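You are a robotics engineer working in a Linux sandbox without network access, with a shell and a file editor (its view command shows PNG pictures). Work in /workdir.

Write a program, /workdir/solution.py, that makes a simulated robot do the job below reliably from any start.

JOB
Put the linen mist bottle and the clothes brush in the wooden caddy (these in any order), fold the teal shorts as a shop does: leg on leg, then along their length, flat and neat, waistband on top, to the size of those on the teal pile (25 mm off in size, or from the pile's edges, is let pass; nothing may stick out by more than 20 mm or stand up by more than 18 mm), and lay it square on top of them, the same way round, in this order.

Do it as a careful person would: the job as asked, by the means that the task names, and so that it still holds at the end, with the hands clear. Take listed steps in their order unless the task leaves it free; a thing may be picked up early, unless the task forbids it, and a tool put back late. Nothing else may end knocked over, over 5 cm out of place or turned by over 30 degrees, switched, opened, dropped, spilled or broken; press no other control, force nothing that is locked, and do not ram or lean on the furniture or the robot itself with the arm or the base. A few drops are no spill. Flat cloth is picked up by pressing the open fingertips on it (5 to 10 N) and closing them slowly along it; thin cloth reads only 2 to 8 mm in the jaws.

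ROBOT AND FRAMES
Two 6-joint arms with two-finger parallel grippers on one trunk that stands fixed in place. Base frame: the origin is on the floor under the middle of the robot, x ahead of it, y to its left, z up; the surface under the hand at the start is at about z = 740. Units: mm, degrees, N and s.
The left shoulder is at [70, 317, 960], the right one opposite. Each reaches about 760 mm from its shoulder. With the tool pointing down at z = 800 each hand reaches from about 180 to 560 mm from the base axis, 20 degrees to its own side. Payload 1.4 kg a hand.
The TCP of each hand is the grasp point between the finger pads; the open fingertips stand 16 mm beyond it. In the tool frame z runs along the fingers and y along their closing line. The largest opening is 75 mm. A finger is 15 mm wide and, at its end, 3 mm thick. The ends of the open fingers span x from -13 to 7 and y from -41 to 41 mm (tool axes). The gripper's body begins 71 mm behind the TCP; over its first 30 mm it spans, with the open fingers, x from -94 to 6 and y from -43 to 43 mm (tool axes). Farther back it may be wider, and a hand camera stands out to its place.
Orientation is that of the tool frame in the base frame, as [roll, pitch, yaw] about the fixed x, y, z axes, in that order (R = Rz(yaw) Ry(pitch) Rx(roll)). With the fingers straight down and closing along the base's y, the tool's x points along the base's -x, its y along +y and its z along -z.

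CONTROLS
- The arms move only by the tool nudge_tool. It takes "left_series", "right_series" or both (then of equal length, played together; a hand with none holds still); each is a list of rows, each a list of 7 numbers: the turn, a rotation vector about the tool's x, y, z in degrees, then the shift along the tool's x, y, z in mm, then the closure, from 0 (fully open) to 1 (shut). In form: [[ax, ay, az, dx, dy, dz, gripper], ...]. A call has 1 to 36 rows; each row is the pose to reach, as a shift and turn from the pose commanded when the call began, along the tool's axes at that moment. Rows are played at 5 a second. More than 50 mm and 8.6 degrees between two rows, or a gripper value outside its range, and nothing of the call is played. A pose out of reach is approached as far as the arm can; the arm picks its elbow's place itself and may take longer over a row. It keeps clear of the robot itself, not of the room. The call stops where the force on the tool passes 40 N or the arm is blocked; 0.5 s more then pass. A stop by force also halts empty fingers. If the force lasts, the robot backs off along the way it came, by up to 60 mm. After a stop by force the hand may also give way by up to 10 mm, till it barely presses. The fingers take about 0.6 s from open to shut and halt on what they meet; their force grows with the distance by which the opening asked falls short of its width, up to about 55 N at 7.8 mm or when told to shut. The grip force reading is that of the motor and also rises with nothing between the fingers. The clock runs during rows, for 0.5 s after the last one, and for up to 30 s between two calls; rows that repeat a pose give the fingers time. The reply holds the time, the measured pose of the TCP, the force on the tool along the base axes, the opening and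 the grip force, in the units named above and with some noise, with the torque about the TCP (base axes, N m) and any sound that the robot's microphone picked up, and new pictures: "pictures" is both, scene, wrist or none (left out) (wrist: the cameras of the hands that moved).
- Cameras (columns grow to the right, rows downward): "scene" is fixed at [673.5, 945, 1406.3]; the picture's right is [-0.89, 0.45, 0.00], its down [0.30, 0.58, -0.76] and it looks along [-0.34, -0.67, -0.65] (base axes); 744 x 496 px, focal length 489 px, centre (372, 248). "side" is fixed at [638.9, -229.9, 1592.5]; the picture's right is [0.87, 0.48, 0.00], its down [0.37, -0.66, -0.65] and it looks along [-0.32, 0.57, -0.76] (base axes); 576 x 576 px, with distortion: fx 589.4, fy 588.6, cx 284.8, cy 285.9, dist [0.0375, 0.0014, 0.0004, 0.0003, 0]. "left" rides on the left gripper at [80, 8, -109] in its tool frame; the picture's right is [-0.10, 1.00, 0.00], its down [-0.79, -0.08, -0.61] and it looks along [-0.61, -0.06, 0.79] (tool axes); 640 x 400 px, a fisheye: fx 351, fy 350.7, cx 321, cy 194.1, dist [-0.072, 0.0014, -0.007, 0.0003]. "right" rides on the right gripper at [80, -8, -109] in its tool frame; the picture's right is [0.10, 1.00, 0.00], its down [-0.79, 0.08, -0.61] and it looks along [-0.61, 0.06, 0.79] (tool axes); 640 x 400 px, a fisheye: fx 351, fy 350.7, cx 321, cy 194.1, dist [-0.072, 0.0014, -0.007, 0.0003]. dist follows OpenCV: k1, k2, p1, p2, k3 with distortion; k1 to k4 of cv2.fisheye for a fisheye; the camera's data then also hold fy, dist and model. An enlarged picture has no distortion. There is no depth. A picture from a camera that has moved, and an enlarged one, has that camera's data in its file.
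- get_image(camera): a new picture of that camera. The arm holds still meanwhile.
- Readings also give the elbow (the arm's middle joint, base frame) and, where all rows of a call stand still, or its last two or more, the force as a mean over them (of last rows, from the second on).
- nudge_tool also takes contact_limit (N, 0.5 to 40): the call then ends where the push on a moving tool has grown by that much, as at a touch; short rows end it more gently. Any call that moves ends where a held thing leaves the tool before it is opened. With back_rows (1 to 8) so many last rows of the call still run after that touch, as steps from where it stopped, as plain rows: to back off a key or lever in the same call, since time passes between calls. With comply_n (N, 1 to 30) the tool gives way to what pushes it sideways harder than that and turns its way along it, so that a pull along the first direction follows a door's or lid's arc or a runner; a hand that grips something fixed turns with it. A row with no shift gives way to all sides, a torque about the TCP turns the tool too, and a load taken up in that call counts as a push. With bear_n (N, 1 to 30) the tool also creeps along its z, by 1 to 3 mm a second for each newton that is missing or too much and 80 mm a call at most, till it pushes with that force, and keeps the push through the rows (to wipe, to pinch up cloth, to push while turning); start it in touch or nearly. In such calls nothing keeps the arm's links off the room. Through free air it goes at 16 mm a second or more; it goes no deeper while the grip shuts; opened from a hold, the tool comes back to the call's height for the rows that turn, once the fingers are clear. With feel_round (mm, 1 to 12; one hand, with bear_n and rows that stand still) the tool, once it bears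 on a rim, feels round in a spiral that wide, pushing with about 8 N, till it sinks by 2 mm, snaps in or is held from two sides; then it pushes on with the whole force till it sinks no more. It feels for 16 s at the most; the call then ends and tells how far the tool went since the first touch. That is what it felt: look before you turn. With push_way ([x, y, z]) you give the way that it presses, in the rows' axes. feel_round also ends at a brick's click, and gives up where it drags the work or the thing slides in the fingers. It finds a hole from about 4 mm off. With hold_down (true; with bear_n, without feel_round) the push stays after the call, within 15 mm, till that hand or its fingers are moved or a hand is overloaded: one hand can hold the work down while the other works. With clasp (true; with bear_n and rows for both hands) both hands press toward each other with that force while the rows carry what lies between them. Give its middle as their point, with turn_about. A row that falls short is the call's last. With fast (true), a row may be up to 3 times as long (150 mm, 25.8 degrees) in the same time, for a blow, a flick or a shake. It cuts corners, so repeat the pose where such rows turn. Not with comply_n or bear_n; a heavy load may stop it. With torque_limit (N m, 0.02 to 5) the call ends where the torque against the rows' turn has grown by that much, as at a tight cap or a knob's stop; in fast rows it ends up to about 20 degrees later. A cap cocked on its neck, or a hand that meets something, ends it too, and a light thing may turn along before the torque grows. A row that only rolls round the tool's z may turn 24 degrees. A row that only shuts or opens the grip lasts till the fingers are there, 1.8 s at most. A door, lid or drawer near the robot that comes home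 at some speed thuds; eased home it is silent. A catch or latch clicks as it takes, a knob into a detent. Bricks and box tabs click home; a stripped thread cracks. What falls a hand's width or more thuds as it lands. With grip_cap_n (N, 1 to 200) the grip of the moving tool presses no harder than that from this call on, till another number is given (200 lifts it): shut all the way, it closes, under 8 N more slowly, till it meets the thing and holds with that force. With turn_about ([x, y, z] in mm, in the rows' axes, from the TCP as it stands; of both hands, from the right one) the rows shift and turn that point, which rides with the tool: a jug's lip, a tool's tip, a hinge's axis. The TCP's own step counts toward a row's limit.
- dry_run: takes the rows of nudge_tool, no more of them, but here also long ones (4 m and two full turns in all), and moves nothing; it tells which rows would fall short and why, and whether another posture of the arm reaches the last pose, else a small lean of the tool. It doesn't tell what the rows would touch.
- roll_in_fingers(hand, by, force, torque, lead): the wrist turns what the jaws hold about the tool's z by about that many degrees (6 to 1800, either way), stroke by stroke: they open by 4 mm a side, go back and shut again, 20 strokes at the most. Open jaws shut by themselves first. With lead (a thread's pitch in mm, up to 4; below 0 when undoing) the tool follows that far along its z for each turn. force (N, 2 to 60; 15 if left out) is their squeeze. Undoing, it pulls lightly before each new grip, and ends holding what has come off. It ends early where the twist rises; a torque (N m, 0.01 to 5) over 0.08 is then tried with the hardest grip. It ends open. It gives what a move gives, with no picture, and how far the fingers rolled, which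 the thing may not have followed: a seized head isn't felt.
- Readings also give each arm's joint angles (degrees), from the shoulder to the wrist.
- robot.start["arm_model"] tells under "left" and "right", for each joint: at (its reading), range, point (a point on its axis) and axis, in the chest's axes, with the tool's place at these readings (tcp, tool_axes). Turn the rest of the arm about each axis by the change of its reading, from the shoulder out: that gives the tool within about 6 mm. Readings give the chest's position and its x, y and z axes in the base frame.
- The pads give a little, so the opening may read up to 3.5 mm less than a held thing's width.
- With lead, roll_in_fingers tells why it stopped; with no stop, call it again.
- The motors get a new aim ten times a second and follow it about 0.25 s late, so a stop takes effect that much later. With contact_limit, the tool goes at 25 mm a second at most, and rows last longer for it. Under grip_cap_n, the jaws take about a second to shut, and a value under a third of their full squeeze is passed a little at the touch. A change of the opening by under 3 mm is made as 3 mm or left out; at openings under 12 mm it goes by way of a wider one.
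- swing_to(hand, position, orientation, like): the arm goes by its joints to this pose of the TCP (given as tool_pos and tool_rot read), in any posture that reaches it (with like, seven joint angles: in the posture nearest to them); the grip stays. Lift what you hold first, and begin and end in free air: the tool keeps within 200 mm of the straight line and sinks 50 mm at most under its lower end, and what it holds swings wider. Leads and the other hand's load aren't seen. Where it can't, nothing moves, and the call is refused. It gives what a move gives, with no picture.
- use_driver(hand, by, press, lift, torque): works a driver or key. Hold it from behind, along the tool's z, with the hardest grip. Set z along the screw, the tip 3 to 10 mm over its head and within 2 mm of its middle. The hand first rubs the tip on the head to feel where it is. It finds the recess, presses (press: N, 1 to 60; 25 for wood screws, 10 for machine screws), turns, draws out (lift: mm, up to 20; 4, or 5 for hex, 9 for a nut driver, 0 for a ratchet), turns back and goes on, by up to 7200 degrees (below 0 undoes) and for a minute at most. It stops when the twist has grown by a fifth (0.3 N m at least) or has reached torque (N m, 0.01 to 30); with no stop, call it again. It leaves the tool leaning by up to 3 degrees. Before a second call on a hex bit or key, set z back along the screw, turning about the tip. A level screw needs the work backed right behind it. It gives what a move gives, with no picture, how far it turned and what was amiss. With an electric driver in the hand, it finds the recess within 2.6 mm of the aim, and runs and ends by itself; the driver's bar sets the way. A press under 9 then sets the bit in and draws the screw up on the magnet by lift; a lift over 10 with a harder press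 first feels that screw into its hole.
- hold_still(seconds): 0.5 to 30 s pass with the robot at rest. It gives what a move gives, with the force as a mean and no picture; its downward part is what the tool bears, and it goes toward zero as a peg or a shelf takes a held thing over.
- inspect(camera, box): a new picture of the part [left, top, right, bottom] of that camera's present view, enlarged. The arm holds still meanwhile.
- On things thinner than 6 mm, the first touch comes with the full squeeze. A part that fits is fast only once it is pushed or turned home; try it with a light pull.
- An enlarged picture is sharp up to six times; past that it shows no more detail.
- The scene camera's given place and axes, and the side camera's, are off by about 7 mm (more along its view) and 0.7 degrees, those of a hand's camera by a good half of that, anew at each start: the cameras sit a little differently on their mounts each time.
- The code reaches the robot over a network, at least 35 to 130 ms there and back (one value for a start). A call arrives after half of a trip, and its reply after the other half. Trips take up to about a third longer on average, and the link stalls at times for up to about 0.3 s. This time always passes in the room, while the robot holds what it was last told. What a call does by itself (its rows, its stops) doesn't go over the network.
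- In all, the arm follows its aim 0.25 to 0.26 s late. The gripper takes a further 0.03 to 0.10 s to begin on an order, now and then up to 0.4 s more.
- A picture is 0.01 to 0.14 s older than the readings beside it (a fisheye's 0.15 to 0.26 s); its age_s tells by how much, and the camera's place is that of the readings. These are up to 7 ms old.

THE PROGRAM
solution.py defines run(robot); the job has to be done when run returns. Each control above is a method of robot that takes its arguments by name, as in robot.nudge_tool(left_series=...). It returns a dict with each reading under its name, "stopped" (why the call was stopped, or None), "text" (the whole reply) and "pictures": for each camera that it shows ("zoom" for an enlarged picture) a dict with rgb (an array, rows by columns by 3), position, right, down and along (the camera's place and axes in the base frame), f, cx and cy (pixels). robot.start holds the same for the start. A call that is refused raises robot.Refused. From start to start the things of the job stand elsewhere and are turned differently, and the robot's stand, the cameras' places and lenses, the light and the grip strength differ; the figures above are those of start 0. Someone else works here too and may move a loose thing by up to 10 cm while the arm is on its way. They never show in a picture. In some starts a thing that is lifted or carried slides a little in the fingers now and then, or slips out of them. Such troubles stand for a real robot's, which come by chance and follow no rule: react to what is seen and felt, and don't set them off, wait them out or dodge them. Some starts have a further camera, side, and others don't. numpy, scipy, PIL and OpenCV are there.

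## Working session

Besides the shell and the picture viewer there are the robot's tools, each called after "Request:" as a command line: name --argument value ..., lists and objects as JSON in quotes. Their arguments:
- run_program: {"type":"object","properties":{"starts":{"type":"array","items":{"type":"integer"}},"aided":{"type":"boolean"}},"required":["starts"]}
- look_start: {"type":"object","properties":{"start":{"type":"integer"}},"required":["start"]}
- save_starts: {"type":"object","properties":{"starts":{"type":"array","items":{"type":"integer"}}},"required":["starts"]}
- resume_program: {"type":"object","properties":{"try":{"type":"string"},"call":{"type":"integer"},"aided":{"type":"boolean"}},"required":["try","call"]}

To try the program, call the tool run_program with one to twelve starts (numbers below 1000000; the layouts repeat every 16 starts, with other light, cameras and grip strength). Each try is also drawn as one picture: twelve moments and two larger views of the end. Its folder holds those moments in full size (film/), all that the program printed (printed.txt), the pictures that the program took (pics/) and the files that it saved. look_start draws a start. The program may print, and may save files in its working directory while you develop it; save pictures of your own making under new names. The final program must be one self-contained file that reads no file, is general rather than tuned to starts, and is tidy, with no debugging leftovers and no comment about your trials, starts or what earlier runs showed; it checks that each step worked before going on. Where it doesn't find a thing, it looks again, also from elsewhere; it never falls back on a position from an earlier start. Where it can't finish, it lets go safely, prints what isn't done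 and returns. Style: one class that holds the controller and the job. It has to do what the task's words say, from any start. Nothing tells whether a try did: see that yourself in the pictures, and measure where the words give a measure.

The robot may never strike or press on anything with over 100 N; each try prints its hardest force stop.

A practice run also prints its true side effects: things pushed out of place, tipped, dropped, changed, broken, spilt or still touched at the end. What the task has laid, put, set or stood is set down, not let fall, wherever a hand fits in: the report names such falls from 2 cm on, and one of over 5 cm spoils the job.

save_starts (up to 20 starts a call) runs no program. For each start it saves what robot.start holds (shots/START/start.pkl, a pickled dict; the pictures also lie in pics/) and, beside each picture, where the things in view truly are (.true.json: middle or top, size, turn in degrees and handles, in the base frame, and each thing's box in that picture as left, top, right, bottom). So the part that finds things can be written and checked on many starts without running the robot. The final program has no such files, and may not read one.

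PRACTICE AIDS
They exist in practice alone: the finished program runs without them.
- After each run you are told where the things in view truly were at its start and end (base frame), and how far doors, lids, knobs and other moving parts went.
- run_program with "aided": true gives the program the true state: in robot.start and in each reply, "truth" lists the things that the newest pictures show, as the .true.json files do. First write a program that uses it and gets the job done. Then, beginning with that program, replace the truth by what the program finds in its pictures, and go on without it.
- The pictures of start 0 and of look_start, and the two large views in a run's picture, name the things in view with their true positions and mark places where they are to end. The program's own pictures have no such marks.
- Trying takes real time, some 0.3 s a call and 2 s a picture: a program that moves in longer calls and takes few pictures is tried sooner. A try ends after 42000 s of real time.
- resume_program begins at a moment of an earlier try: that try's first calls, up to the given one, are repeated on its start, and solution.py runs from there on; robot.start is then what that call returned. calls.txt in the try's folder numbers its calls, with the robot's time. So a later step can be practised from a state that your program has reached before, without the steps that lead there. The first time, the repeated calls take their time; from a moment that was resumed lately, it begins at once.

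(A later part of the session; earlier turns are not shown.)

View /workdir/dev/m2.png

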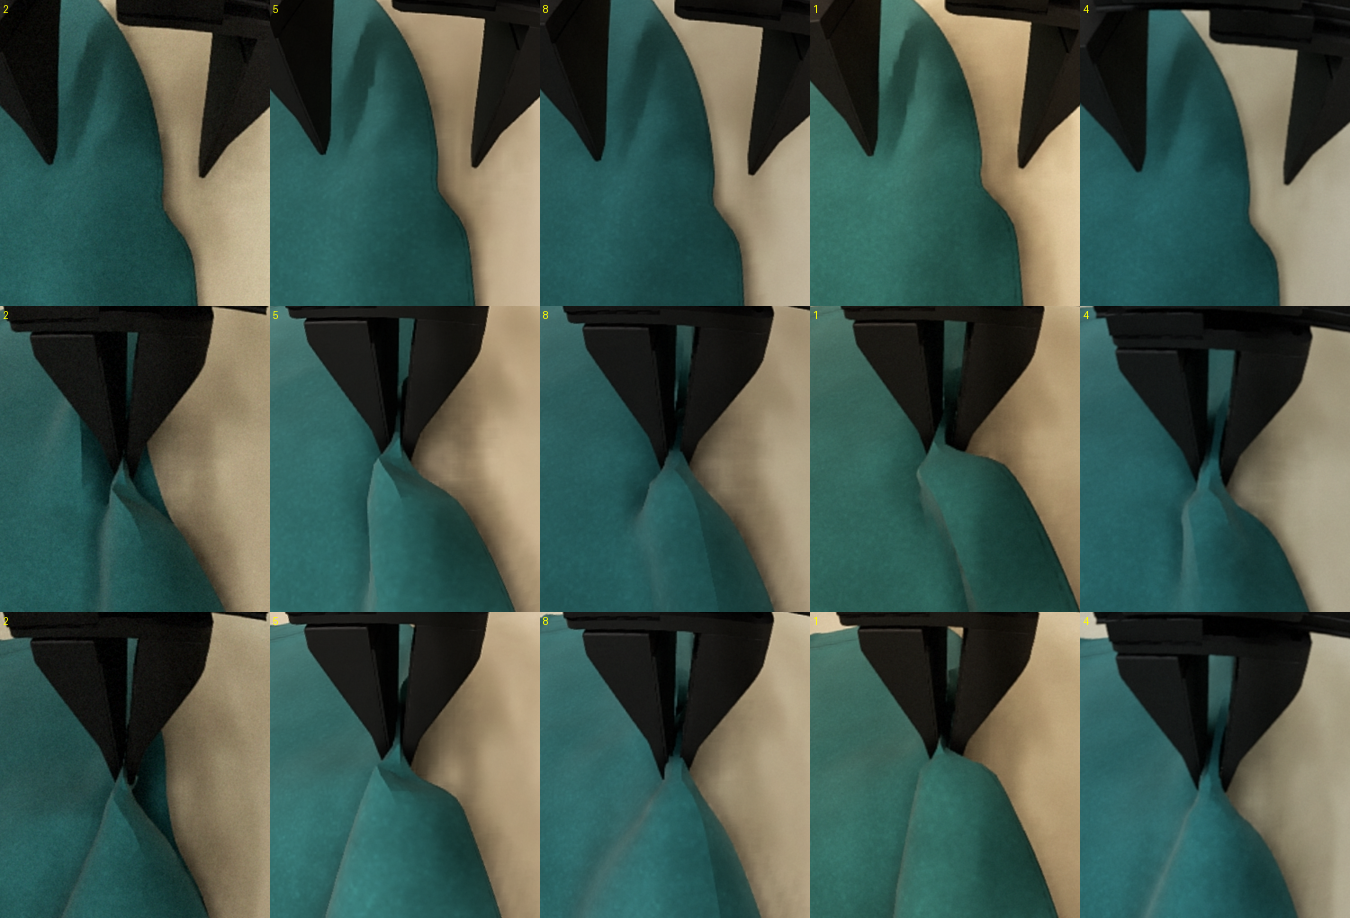

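```bash
cd /workdir && wc -l src/*.py dev/*.py
```

```text
   107 src/a_head.py
    92 src/b_arm.py
   103 src/c_move.py
   177 src/d_see.py
   108 src/e_find.py
   162 src/f_things.py
   128 src/g_fold.py
    25 src/h_run.py
   200 dev/base.py
    12 dev/c1.py
     9 dev/calan.py
    43 dev/calfit.py
    14 dev/e1.py
     9 dev/e10.py
    52 dev/e2.py
    12 dev/e3.py
    27 dev/e4.py
    24 dev/e5.py
    19 dev/e6.py
    14 dev/e7.py
    18 dev/e8.py
    24 dev/e9.py
    22 dev/f1.py
     8 dev/f2.py
    10 dev/f3.py
     9 dev/f4.py
    13 dev/f5.py
     9 dev/f6.py
    17 dev/f7.py
    33 dev/fake.py
    68 dev/fitcam.py
    30 dev/fitcol.py
    27 dev/g1.py
    17 dev/g2.py
     7 dev/g3.py
    33 dev/geo.py
    18 dev/h1.py
    21 dev/h2.py
    15 dev/h3.py
    22 dev/h4.py
    26 dev/lg.py
    15 dev/montage.py
    13 dev/off.py
    10 dev/piles.py
    20 dev/pv.py
     7 dev/t1.py
     8 dev/t10.py
     7 dev/t11.py
    15 dev/t2.py
    27 dev/t3.py
    18 dev/t4.py
    20 dev/t5.py
    26 dev/t6.py
    19 dev/t7.py
    11 dev/t8.py
    14 dev/t9.py
    64 dev/tail.py
     7 dev/tr.py
    17 dev/view.py
    21 dev/x1.py
    25 dev/x2.py
    25 dev/x3.py
     8 dev/x4.py
    16 dev/x5.py
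    21 dev/x6.py
  2218 total
```

```bash
cd /workdir && cat src/a_head.py src/b_arm.py src/c_move.py
```

```text
"""Put the bottle and the brush in the caddy, fold the teal shorts and lay them on the teal pile.

Units are mm, degrees and N, in the base frame. A hand's pose is the place of its fingertips
and its tool axes, corrected by a calibration that the program makes from its own pictures.
"""
import cv2
import numpy as np
from scipy import ndimage
from scipy.spatial import cKDTree
from scipy.spatial.transform import Rotation

LEFT, RIGHT = HANDS = ("left", "right")
UP = np.array([0.0, 0.0, 1.0])
TABLE = 740.0
CLOTH = TABLE + 4       # height of the edge of cloth that lies flat
TIP = 16.0              # from the grasp point to the fingertips
OPENING = 75.0
JOINTS = [0, 1, 3, 4, 5, 6]
CELL = 2.0              # the table top is mapped in cells of this size
GRID = np.moveaxis(np.mgrid[180:840:CELL, -700:700:CELL], 0, -1)

BOTTLE, SHOULDER = 40.0, 78.0       # the bottle's diameter and the height of its shoulder
BRUSH = (90.0, 36.0, 28.0)
CADDY = (150.0, 130.0, 35.0)
CADDY_FLOOR, CADDY_WALL = TABLE + 6, 8.0

# An arm's calibration: six joint offsets, the sag of shoulder, elbow and wrist per N m of
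# weight, the turn and shift of the hand camera on its mount, and a shift of the whole arm.
USUAL = np.r_[np.zeros(6), 0.07, 0.0, 1.0, np.zeros(9)]
SPREAD = np.r_[0.7, 0.8, 1.4, 2.5, 1.8, 3.0, 0.05, 0.1, 0.3, [0.3] * 3, [4.0] * 3, [20.0] * 3]

# Where the hands look from: fingertips, yaw and forward swing.
REST = {LEFT: ((260, 470, 1000), 10, 0), RIGHT: ((290, -380, 1000), 0, 0)}
WATCH = ((390, 120, 980), 65, 38)       # from here the right hand keeps the caddy in sight
SURVEY = {LEFT: [REST[LEFT], ((270, 230, 980), 0, 0), ((400, 230, 1000), 0, 15), ((420, 290, 960), -90, 0),
                 ((360, 20, 930), 60, 0), ((470, 120, 860), -60, 0)],
          RIGHT: [((420, -170, 960), 90, 0), ((370, -80, 1000), 10, 15), ((270, -30, 980), 0, 0),
                  ((450, 0, 860), -30, 0), ((330, 80, 900), 70, 0), WATCH]}
OVER_SHORTS = {LEFT: SURVEY[LEFT][1:3], RIGHT: SURVEY[RIGHT][:3]}
OVER_PILE = [REST[RIGHT], ((450, -280, 960), -80, 0), ((400, -450, 960), 70, 0)]
OVER_THINGS = [REST[LEFT], ((400, 480, 960), 100, 0), ((380, 400, 980), 30, 0), ((270, 330, 1000), 30, 0),
               ((330, 600, 980), -40, 0)]


def way(azimuth):
    """The level unit vector at an azimuth."""
    return np.array([np.cos(np.radians(azimuth)), np.sin(np.radians(azimuth)), 0.0])


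def azimuth(vector):
    return np.degrees(np.arctan2(vector[1], vector[0]))


def turn(vector):
    """The rotation matrix of a rotation vector."""
    return cv2.Rodrigues(np.radians(np.asarray(vector, float)))[0]


def turn_vector(matrix):
    return Rotation.from_matrix(matrix).as_rotvec(degrees=True)


def pointing(yaw=0.0, ahead=0.0, aside=0.0):
    """Tool axes with the fingers down and the camera looking along yaw; the fingers then lean
    to their left by aside and are swung forward by ahead."""
    return turn(yaw * UP) @ turn([0, -ahead, 0]) @ turn([aside, 0, 0]) @ np.diag([-1.0, 1.0, -1.0])


def at_level(points, z):
    """The points, or the point, at the height z."""
    flat = np.asarray(points, float)[..., :2]
    return np.concatenate([flat, np.full_like(flat[..., :1], z)], -1)


def between(stations, step):
    """The stations after the first, each {hand: (tip, tool, grip)}, with as many more on the
    straight lines between them as keep every move within step and the turn that a row allows."""
    rows = []
    for last, new in zip(stations, stations[1:]):
        moves = {hand: (tip - last[hand][0], turn_vector(last[hand][1].T @ tool), grip - last[hand][2])
                 for hand, (tip, tool, grip) in new.items()}
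        count = max(int(max(np.linalg.norm(shift) / step, np.linalg.norm(spin) / 8)) + 1
                    for shift, spin, _ in moves.values())
        rows += [{hand: (last[hand][0] + share * shift, last[hand][1] @ turn(share * spin),
                         last[hand][2] + share * closing) for hand, (shift, spin, closing) in moves.items()}
                 for share in np.arange(1, count + 1) / count]
    return rows


def nearest_heading(heading, to, period):
    """Of the headings that differ from one by whole periods, the one nearest to another."""
    return to + (heading - to + period / 2) % period - period / 2


def largest(mask):
    """The largest connected part of a mask; all of it, if there is none."""
    labels = ndimage.label(mask)[0]
    return labels == np.bincount(labels.ravel(), labels.ravel() > 0).argmax()


def slopes_of(function, values):
    """A function's result and its slopes by each of the values."""
    result = function(values)
    return result, np.stack([(function(values + step) - result) / 0.05
                             for step in 0.05 * np.eye(len(values))], -1)


class Job:
    def __init__(self, robot):
        self.robot = robot
        self.reading = robot.start
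        self.arms = {hand: self.read_model(robot.start, hand) for hand in HANDS}
        self.calibration = {hand: USUAL.copy() for hand in HANDS}
        self.goal = {hand: (*self.pose(hand), 0.0) for hand in HANDS}           # the true pose that is wanted
        self.ordered = {hand: (*self.read_pose(hand), 0.0) for hand in HANDS}   # the pose asked of the robot
        self.caddy = self.watched = None    # its middle and heading; those as the right hand sees them
        self.bottle = None                  # where it stands in the caddy

    # ---- the arms' geometry ----

    @staticmethod
    def read_model(start, hand):
        model = start["arm_model"][hand]
        chest, axes = np.array(start["chest position"]), np.array(start["chest axes"])
        spin = np.array(model["axis"])[JOINTS] @ axes
        return {"at": np.array(model["at"])[JOINTS], "range": np.array(model["range"])[JOINTS],
                "points": np.array(model["point"])[JOINTS] @ axes + chest,
                "axes": spin / np.linalg.norm(spin, axis=1, keepdims=True),
                "tcp": np.array(model["tcp"]) @ axes + chest,
                "tool": Rotation.from_matrix((np.array(model["tool_axes"]) @ axes).T).as_matrix()}

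    def forward(self, hand, joints):
        """Fingertips, tool axes, joint axes and joint points for these joint angles."""
        arm = self.arms[hand]
        frame, shift, axes, points = np.eye(3), np.zeros(3), [], []
        for axis, point, angle in zip(arm["axes"], arm["points"], joints - arm["at"]):
            axes.append(frame @ axis)
            points.append(frame @ point + shift)
            step = turn(axis * angle)
            shift = frame @ (point - step @ point) + shift
            frame = frame @ step
        tool = frame @ arm["tool"]
        return frame @ arm["tcp"] + shift + TIP * tool[:, 2], tool, np.array(axes), np.array(points)

    def solve(self, hand, tip, tool, elbow):
        """Joint angles that put the fingertips at tip, with the axes as near to tool as the
        joints allow and the elbow bent by at least that much; and by how far they miss."""
        arm = self.arms[hand]
        low, high = arm["range"][:, 0] + 7, arm["range"][:, 1] - 7
        low[2] = elbow
        joints = np.array([azimuth(tip - arm["points"][0]) * arm["axes"][0, 2], 50, 70, 50, 90, 0])
        lever, aim = 120.0, np.array(tip, float)
        for count in range(60):
            now, axes, spins, points = self.forward(hand, joints)
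            settled = count >= 12
            aim += 0.7 * settled * (tip - now)
            error = np.r_[aim - now, lever * cv2.Rodrigues(tool @ axes.T)[0].ravel()]
            slope = np.vstack([np.cross(spins, now - points).T, lever * spins.T])
            damping = (0.3 if settled else 0.05) * lever ** 2 * np.eye(6)
            free = np.ones(6, bool)
            for _ in range(3):
                part = slope * free
                step = np.degrees(np.linalg.solve(part.T @ part + damping, part.T @ error))
                free &= ~((joints <= low) & (step < 0) | (joints >= high) & (step > 0))
            if np.abs(step).max() < 0.02 and np.linalg.norm(tip - now) < 0.2:
                break
            joints = np.clip(joints + step * min(1, 25 / (np.abs(step).max() + 1e-9)), low, high)
        return joints, np.linalg.norm(tip - self.forward(hand, joints)[0])

    def posture(self, hand, tip, tool):
        """As solve; the arm is stretched out only where it has to be."""
        joints, miss = self.solve(hand, tip, tool, 36)
        if miss > 1 or self.forward(hand, joints)[1][2, 2] > -0.45:
            joints, miss = self.solve(hand, tip, tool, 22)
        return joints, miss

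    def corrected(self, hand, joints, tip, tool, calibration, sense=1):
        """The true pose for a pose as read; with sense -1 the other way round."""
        tip0, tool0, axes, points = self.forward(hand, joints)
        torque = np.zeros(6)
        for middle, mass, borne in (((points[1] + points[2]) / 2, 1.5, 2),
                                    ((points[2] + points[3]) / 2, 1.2, 3),
                                    ((points[4] + tip0) / 2, 1.3, 6)):
            torque[:borne] += (axes * np.cross(middle - points, -9.81e-3 * mass * UP)).sum(1)[:borne]
        slack = calibration[:6] + np.r_[0, calibration[6:9], calibration[8], 0] * torque
        tip1, tool1 = self.forward(hand, joints + sense * slack)[:2]
        return tip + tip1 - tip0 + sense * calibration[15:], tool1 @ tool0.T @ tool

    def read_joints(self, hand):
        return np.array(self.reading[hand + "_joint angles"])[JOINTS]

    def read_pose(self, hand):
        tool = Rotation.from_euler("xyz", self.reading[hand + "_tool_rot"], degrees=True).as_matrix()
        return np.array(self.reading[hand + "_tool_pos"]) + TIP * tool[:, 2], tool

    def pose(self, hand):
        return self.corrected(hand, self.read_joints(hand), *self.read_pose(hand),
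                              self.calibration[hand])


    # ---- moving ----

    def gap(self, hand):
        return self.reading[hand + "_finger_gap"]

    def joints_for(self, hand, tip, tool):
        """The joint readings at which the fingertips truly are at tip, with axes near to tool."""
        joints = self.posture(hand, tip, tool)[0]
        return self.posture(hand, *self.corrected(hand, joints, tip, tool, self.calibration[hand], -1))[0]

    def follow(self, stations, speed=200, **options):
        """Move on straight lines through stations, each {hand: (tip, tool, grip)}.
        Tells whether the hands got to the last one."""
        rows = [{hand: (*self.forward(hand, self.joints_for(hand, tip, tool))[:2], grip)
                 for hand, (tip, tool, grip) in station.items()}
                for station in between([self.goal, *stations], speed / 5)]
        rows = between([self.ordered, *rows], 47)
        for chunk in (rows[first:first + 36] for first in range(0, len(rows), 36)):
            series = {hand + "_series": [self.row(hand, *row[hand]) for row in chunk] for hand in chunk[0]}
            self.reading = self.robot.nudge_tool(**series, **options)
            self.ordered.update(chunk[-1])
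            if self.reading["stopped"] or any("out of reach" in key for key in self.reading):
                for hand, (_, _, grip) in chunk[-1].items():
                    self.ordered[hand] = (*self.read_pose(hand), grip)
                    self.goal[hand] = (*self.pose(hand), grip)
                return False
        self.goal.update(stations[-1])
        return True

    def row(self, hand, tip, tool, grip):
        """A pose as a row of nudge_tool."""
        last_tip, last_tool, _ = self.ordered[hand]
        shift = tip - last_tip - TIP * (tool - last_tool)[:, 2]
        return np.r_[turn_vector(last_tool.T @ tool), last_tool.T @ shift, np.clip(grip, 0, 1)].tolist()

    def passable(self, hand, tips, tool):
        """Tells whether an arm gets to these places without meeting the robot."""
        rows = [self.row(hand, *self.forward(hand, self.joints_for(hand, tip, tool))[:2], 0) for tip in tips]
        return "would meet" not in self.robot.dry_run(**{hand + "_series": rows})["text"]

    def move(self, hand, tip=None, tool=None, grip=None, **options):
        """Move one hand; what is left out stays as it is."""
        station = (old if new is None else new for old, new in zip(self.goal[hand], (tip, tool, grip)))
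        return self.follow([{hand: tuple(station)}], **options)

    def swing(self, hand, tip, tool):
        """Take a hand through free air by its joints, or else on a straight line."""
        tip, grip = np.array(tip, float), self.goal[hand][2]
        joints = self.joints_for(hand, tip, tool)
        read_tip, read_tool = self.forward(hand, joints)[:2]
        try:
            self.reading = self.robot.swing_to(
                hand=hand, position=(read_tip - TIP * read_tool[:, 2]).tolist(), like=np.insert(joints, 2, 0).tolist(),
                orientation=Rotation.from_matrix(read_tool).as_euler("xyz", degrees=True).tolist())
        except self.robot.Refused:
            return self.move(hand, tip, tool)
        if self.reading["stopped"]:
            self.goal[hand], self.ordered[hand] = (*self.pose(hand), grip), (*self.read_pose(hand), grip)
            return False
        self.goal[hand], self.ordered[hand] = (tip, tool, grip), (read_tip, read_tool, grip)
        return True

    def rest(self, hand):
        tip, yaw, ahead = REST[hand]
        if np.linalg.norm(self.goal[hand][0] - tip) > 1:
            self.swing(hand, tip, pointing(yaw, ahead))

    def reckon(self, hand, shift):
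        """Take note that the robot has shifted a hand's aim by itself."""
        for poses in (self.goal, self.ordered):
            poses[hand] = (poses[hand][0] + shift, *poses[hand][1:])

    def catch_up(self):
        """In free air the hands come to rest near their aims; this tells where those really are."""
        for hand in HANDS:
            off = self.read_pose(hand)[0] - self.ordered[hand][0]
            if np.linalg.norm(off) > 3.5:
                self.reckon(hand, off)

    def press(self, hand, force):
        """Bear straight down with the fingertips."""
        down = -self.ordered[hand][1].T @ UP
        done = self.follow([{hand: self.goal[hand]}] * 9, bear_n=force, push_way=down.tolist())
        if done:
            self.reckon(hand, UP * (self.read_pose(hand)[0][2] - self.ordered[hand][0][2] - 3))

    def pinch(self, hand, sweep=0):
        """Press the open fingertips on cloth and close them slowly along it. With sweep 1 the
        finger on the left stays where it is, with -1 that on the right."""
        self.press(hand, 8)
        tip, tool, first = self.goal[hand]
        across = at_level(tool[:, 1], 0)
        for _ in range(3):
            now = 1 - self.gap(hand) / OPENING
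            grips = np.linspace(now, 0.84, int(max(0.84 - now, 0) * OPENING / 6) + 2)[1:]
            # Rows that only close wait for the fingers, so each of them also moves the hand a little.
            stations = [{hand: (tip + (sweep * across * OPENING / 2 * (grip - first) if sweep
                                       else np.cross(across, UP) * (count % 2)), tool, grip)}
                        for count, grip in enumerate(grips)]
            if now > 0.79 or self.follow(stations):
                break
        self.move(hand, grip=1)
```

```bash
cd /workdir && cat src/g_fold.py src/h_run.py dev/tail.py dev/x5.py dev/x6.py dev/mk2.sh dev/sm.sh
```

```text
    # ---- the shorts ----

    def fold_leg_on_leg(self, shorts):
        """Take the shorts by their centre line, let both legs hang together and lay them down."""
        heading, hem, crotch, waist, _ = shorts
        ahead, left = way(heading), way(heading + 90)

        # The left hand lifts the crotch, which stands the inner edges of both legs face to face.
        self.rest(RIGHT)
        seam, slanted = hem + 77 * ahead, pointing(heading - 10, 0, 38)
        self.swing(LEFT, at_level(crotch + 20 * ahead, TABLE + 75), pointing(heading))
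        self.swing(RIGHT, at_level(seam - 62 * left, TABLE + 106), slanted)
        self.move(LEFT, at_level(crotch + 20 * ahead, TABLE + 16), grip=0.42)
        self.pinch(LEFT)
        self.note("crotch")
        self.move(LEFT, at_level(crotch + 50 * ahead, TABLE + 83), pointing(heading, -6), speed=100)
        self.catch_up()

        # The right hand takes both edges near the hem, the left hand goes on to the waistband.
        self.follow([{RIGHT: (at_level(seam - 24 * left, TABLE + 76), slanted, 0.15)},
                     {RIGHT: (at_level(seam + P["bite"] * left, TABLE + 26), slanted, 0.15)}], speed=150)
        self.move(RIGHT, grip=1)
        self.note("seam", RIGHT)
        self.move(LEFT, at_level(crotch + 45 * ahead, TABLE + 42), pointing(heading, -6, -10), speed=150)
        self.move(LEFT, grip=0.6)
        reaching = pointing(heading, 42)
        self.follow([{LEFT: (at_level(crotch + 60 * ahead + 8 * left, TABLE + 85), pointing(heading, -6, -18), 0.6)},
                     {LEFT: (at_level(crotch + 130 * ahead + 15 * left, TABLE + 115), pointing(heading, 0, -15), 0.25)},
                     {LEFT: (at_level(waist - 62 * ahead, TABLE + 98), reaching, 0.25)},
                     {LEFT: (at_level(waist - 22 * ahead, TABLE + 23), reaching, 0.25)}], speed=170)
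        self.pinch(LEFT)
        self.note("waist", LEFT)

        span = np.linalg.norm(waist - hem) - 58

        def held(tip, yaw, roll=30, slack=0, slant=0):
            return {RIGHT: (tip, pointing(yaw, 0, slant), 1),
                    LEFT: (tip + (span - slack) * way(yaw) + 4 * UP, turn(-roll * way(yaw)) @ pointing(yaw, 42), 1)}

        self.follow([held(at_level(seam - 15 * ahead, TABLE + 59), heading, 10, 7, 32)], speed=150)
        self.catch_up()
        start, end = np.array([250, P["y1"], TABLE + P["h1"]]), np.array([285, 205, TABLE + 16])
        self.follow([held(np.array([262, 20, TABLE + 174]), 12, 30, 0, 12), held(start, 25)])
        self.reading = self.robot.hold_still(seconds=P["wait"])
        self.note("hang")
        self.follow([held(at_level(start + share * (end - start), end[2] + (start - end)[2] * (1 - share) ** P["e1"]),
                          25 - 17 * share) for share in np.linspace(0, 1, 17)[1:]], speed=230)
        self.note("laid")
        self.follow([{hand: (*self.goal[hand][:2], 0.55) for hand in HANDS}])
        ways = {LEFT: ([0, 25, 35], [0, 40, 70], [-10, 40, 140]), RIGHT: ([0, 18, 25], [0, 5, 60], [-10, -50, 130])}
        self.follow([{hand: (self.goal[hand][0] + ways[hand][step], self.goal[hand][1], grip) for hand in HANDS}
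                     for step, grip in enumerate((0.55, 0.55, 0))])

    def lay_plan(self, pile, span):
        """Where the left fingertips end, the heading at which the shorts are laid down, and
        where the left fingertips are at the end of that stroke."""
        corner, heading, _, _ = pile
        end = corner + P["u"] * way(heading) - P["v"] * way(heading + 90)

        def beyond(tip, yaw):
            start = tip + P["stroke"] * way(yaw)
            tips = {LEFT: start, RIGHT: start - span * way(yaw + 90)}
            return max(np.linalg.norm((tips[hand] - self.arms[hand]["points"][0])[:2]) for hand in HANDS) - P["reach"]

        for yaw in heading + np.arange(P["least"], P["most"] + 1, 2):
            if beyond(end, yaw) < 0:
                break
        short = next(short for short in range(0, 400, 2) if beyond(end - short * way(yaw), yaw) < 0)
        return end, yaw, end - short * way(yaw)

    def fold_onto_pile(self, halved, pile):
        """Take the shorts by both ends of the cross fold, let the halves hang together, lay them
        down aslant over the pile's corner with the waistband on top, and turn them square."""
        corner, heading, cloth = halved
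        ahead, left = way(heading), way(heading + 90)
        below = P["below"]
        width = np.percentile(cloth[np.abs(cloth[:, 0] - below - P["skew"]) < 6, 1], 99)
        edges = {LEFT: corner - below * ahead - 7 * left,
                 RIGHT: corner - (below + P["skew"]) * ahead - (width - 7) * left}
        tools = {LEFT: pointing(heading, 0, -10), RIGHT: pointing(heading, 0, 10)}
        for hand in (RIGHT, LEFT):
            self.swing(hand, at_level(edges[hand], TABLE + 80), tools[hand])
        self.follow([{hand: (at_level(edges[hand], TABLE + 25), tools[hand], 0.33) for hand in HANDS}])
        self.pinch(LEFT, -1)
        self.pinch(RIGHT, 1)
        self.note("edges")
        tip = self.pose(LEFT)[0]
        span = np.linalg.norm((tip - self.pose(RIGHT)[0])[:2])

        def held(tip, yaw, z, lean=50):
            tip = at_level(tip, z)
            return {LEFT: (tip, pointing(yaw, 0, -lean), 1),
                    RIGHT: (tip - span * way(yaw + 90), pointing(yaw, 10, 17), 1)}

        self.follow([held(tip, heading, TABLE + 80, 35)], speed=150)
        self.catch_up()
        end, yaw, stop = self.lay_plan(pile, span)
        start, high, low = stop + P["stroke"] * way(yaw), P["high"], P["low"]
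        print("plan", end.round(), round(pile[1], 1), round(yaw), stop.round(), "span", round(span), "width", round(width))
        self.follow([held(tip + 70 * ahead - 60 * left, heading, TABLE + 240), held(start, yaw, high)])
        self.note("hang2")
        self.follow([held(start + share * (stop - start), yaw, high + share * (low - high))
                     for share in np.linspace(0, 1, 15)[1:]], speed=230)
        self.note("laid2", LEFT, RIGHT)
        last = pile[1] - P["lag"]
        self.follow([held(stop + min(1, 1.3 * share) * (end - stop), yaw + share * (last - yaw), low - 2)
                     for share in np.linspace(0, 1, int((yaw - last) / 3.2) + 2)[1:]])
        self.follow([held(end, last + share * P["lag"], low - 2) for share in np.linspace(0, 1, 5)[1:]])
        self.note("turned", LEFT, RIGHT)
        ahead, left = way(pile[1]), way(pile[1] + 90)
        self.follow([{hand: (*self.goal[hand][:2], 0.75) for hand in HANDS}])
        ways = {LEFT: (55 * left + 15 * UP, 115 * left + 95 * UP), RIGHT: (30 * UP - 40 * left, 110 * UP - 40 * left)}
        self.follow([{hand: (self.goal[hand][0] + ways[hand][step], self.goal[hand][1], 0.75) for hand in HANDS}
                     for step in (0, 1)], speed=120)
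        self.move(LEFT, grip=0)
        self.rest(LEFT)

    def flatten(self, pile):
        """Press the cross fold flat with the shut fingertips."""
        corner, heading, _, _ = pile
        self.move(RIGHT, grip=1)
        for across in (250, 190, 130, 70, 25):
            spot = corner + 40 * way(heading) - across * way(heading + 90)
            self.follow([{RIGHT: (at_level(spot, TABLE + z), pointing(heading), 1)} for z in (95, 55)])
            self.press(RIGHT, 12)
            self.move(RIGHT, at_level(spot, TABLE + 95))
        self.move(RIGHT, at_level(spot, TABLE + 160), grip=0)

    def work(self):
        views = self.look_round(SURVEY)
        self.calibrate(views)
        self.rest(RIGHT)
        self.stow("bottle", self.find_bottle, TABLE + 72, BOTTLE)
        self.stow("brush", self.find_brush, TABLE + 21, BRUSH[1])
        self.note("stowed")
        shorts = self.find_open_shorts(self.look_round(OVER_SHORTS))
        print("shorts", np.round(np.hstack(shorts)))
        self.fold_leg_on_leg(shorts)
        halved = self.find_halved_shorts(self.look_round(OVER_SHORTS))
        self.note("halved")
        print("halved", halved[0].round(), round(halved[1], 1), halved[2].min(0).round(), halved[2].max(0).round())
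        pile = self.find_pile(self.look_round({RIGHT: OVER_PILE}), halved[0])
        print("pile", np.round(np.hstack(pile)))
        self.note("pile")
        self.fold_onto_pile(halved, pile)
        self.move(RIGHT, grip=0)
        self.look_round({RIGHT: OVER_PILE[:1]})
        self.note("released")
        self.swing(RIGHT, at_level(pile[0] - 250 * way(pile[1] + 90), TABLE + 130), pointing(pile[1]))
        self.flatten(pile)
        self.look_round({RIGHT: OVER_PILE})
        self.note("end")


import types, sys, os, pickle, time, traceback, re
np.set_printoptions(suppress=True, linewidth=200)
P = dict(u=38, v=25, stroke=290, reach=725, least=30, most=66, below=268, skew=0, high=1020, low=790, lag=12, y1=-170, h1=318, e1=1.15, bite=7, wait=1.0)
START = int(os.getcwd().split('start')[-1]) if 'start' in os.getcwd() else 0


class Dev(Job):
    def __init__(self, robot):
        super().__init__(types.SimpleNamespace(start=robot.start, Refused=robot.Refused))
        self.w0 = time.time(); self.views = []; self.trail = []; self.notes = []; self.truth = {}; self.calls = 0; self.stage = 'start'
        self.seen(robot.start); self.calls = 0
        for name in ('get_image', 'nudge_tool', 'swing_to', 'hold_still', 'dry_run', 'inspect'):
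            setattr(self.robot, name, self.wrap(name, getattr(robot, name, None)))

    def wrap(self, name, f):
        def call(**k):
            try: r = f(**k)
            except self.robot.Refused as e:
                print('  REFUSED', self.calls, self.stage, name, str(e)[:200]); raise
            self.seen(r); return r
        return call

    def seen(self, reply):
        self.calls += 1
        things = reply.get('truth') or []
        if reply.get('pictures'):
            for name in {t['name'] for t in things}:
                new = [t for t in things if t['name'] == name]; old = self.truth.get(name); self.truth[name] = new
                c = lambda t: np.array(t.get('centre', t.get('top')))
                if old and name != 'teal shorts' and len(old) == len(new) and np.linalg.norm(c(old[0]) - c(new[0])) > 8: print('  MOVED', self.calls, name, c(old[0]), c(new[0]), new[0].get('yaw'), new[0].get('tilt'))
        if reply.get('stopped'): print('  STOP', self.calls, self.stage, reply['stopped'][:60])
        for k in reply:
            if 'out of reach' in k: print('  SHORT', self.calls, self.stage, k[:5], reply[k][:150])
        if 'left_tool_pos' in reply: self.trail.append((self.calls, {k: v for k, v in reply.items() if k not in ('pictures', 'truth', 'text', 'arm_model')}))

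    def view(self, hand):
        v = super().view(hand)
        self.views.append(dict(v, rgb=cv2.imencode('.png', v['rgb'])[1], stage=self.stage, call=self.calls))
        return v

    def note(self, tag, *hands):
        self.stage = tag
        for h in hands: self.view(h)
        r = self.reading
        self.notes.append(dict(tag=tag, call=self.calls, truth=dict(self.truth), pose={h: self.pose(h) for h in HANDS}, goal=dict(self.goal), ordered=dict(self.ordered), gap={h: self.gap(h) for h in HANDS}, views=len(self.views)))
        print(tag, self.calls, 't', round(r['t']), 'w', round(time.time() - self.w0), *[f"{h[0]}{self.pose(h)[0].round().astype(int)} {self.gap(h)}/{r[h + '_gripper_force']:.0f}" for h in HANDS])

    def tell(self):
        t = self.truth['teal shorts'][0]; print('TRUE', np.round(t['own_corners']).astype(int).tolist(), t['neck'], t['top_z'])

    def save(self):
        pickle.dump(dict(views=self.views, trail=self.trail, notes=self.notes, cal=self.calibration, P=P, start={k: v for k, v in self.robot.start.items() if k != 'pictures'}), open('log.pkl', 'wb'))


def run(robot):
    out, sys.stdout = sys.stdout, open('log.txt', 'w', buffering=1)
    job = Dev(robot)
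    try:
        job.work()
    except Exception:
        traceback.print_exc(file=sys.stdout); print('CRASH', file=out)
    job.save(); sys.stdout = out

def work(self):
    P.update([dict(h1=315, e1=1.0), dict(h1=315, e1=1.3), dict(h1=335, e1=1.15, y1=-180)][START % 3])
    views = self.look_round(SURVEY); self.calibrate(views)
    self.fold_leg_on_leg(self.find_open_shorts(views))
    halved = self.find_halved_shorts(self.look_round(OVER_SHORTS))
    self.note("halved"); self.tell()
    print("halved", halved[0].round(), round(halved[1], 1), halved[2].min(0).round(), halved[2].max(0).round())
    pile = self.find_pile(self.look_round({RIGHT: OVER_PILE}), halved[0])
    print("pile", np.round(np.hstack(pile)))
    self.note("pile")
    self.fold_onto_pile(halved, pile)
    self.move(RIGHT, grip=0)
    self.look_round({RIGHT: OVER_PILE})
    self.note("released"); self.tell()
Dev.work = work

def work(self):
    P.update(bite=[7, -3, 16][START // 3 % 3]); lean = [1, 4, 7][START % 3]
    views = self.look_round(SURVEY); self.calibrate(views)
    self.fold_leg_on_leg(self.find_open_shorts(views))
    corner, heading, cloth = self.find_halved_shorts(self.look_round(OVER_SHORTS))
    self.note("halved"); self.tell()
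    ahead, left = way(heading), way(heading + 90)
    for below, opening, inset in ((268, 70, 52), (400, 55, 40), (170, 70, 52)):
        width = np.percentile(cloth[np.abs(cloth[:, 0] - below) < 6, 1], 99)
        tip = corner - below * ahead - (width - inset + opening / 2) * left; tool = pointing(heading, 0, lean)
        self.swing(RIGHT, at_level(tip, TABLE + 80), tool)
        self.move(RIGHT, at_level(tip, TABLE + 25), grip=1 - opening / 75)
        self.view(RIGHT)
        self.pinch(RIGHT, 1); g0 = self.gap(RIGHT)
        self.note(f"p{below}", RIGHT); down = self.goal[RIGHT][0]
        self.move(RIGHT, down + 45 * UP, speed=100)
        self.note(f"l{below}", RIGHT)
        print('GAP', P['bite'], lean, below, g0, self.gap(RIGHT))
        self.move(RIGHT, down + 10 * UP - 8 * left); self.move(RIGHT, grip=0.6); self.move(RIGHT, down + 60 * UP - 50 * left)
Dev.work = work
#!/bin/bash
cd /workdir; cat src/[a-h]_*.py "${@:-dev/tail.py}" > solution.py; python3 -m py_compile solution.py && wc -l solution.py
#!/bin/bash
# sm.sh run regex : one line per start
for d in $(ls -d /workdir/runs/$1_start* | sort -t t -k3 -n); do echo -n "${d##*start}: "; grep -E "$2" $d/log.txt | sed -E 's/ [0-9]+ t [0-9]+ w [0-9]+//; s/ +/ /g' | tr '\n' '|'; echo; done
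```

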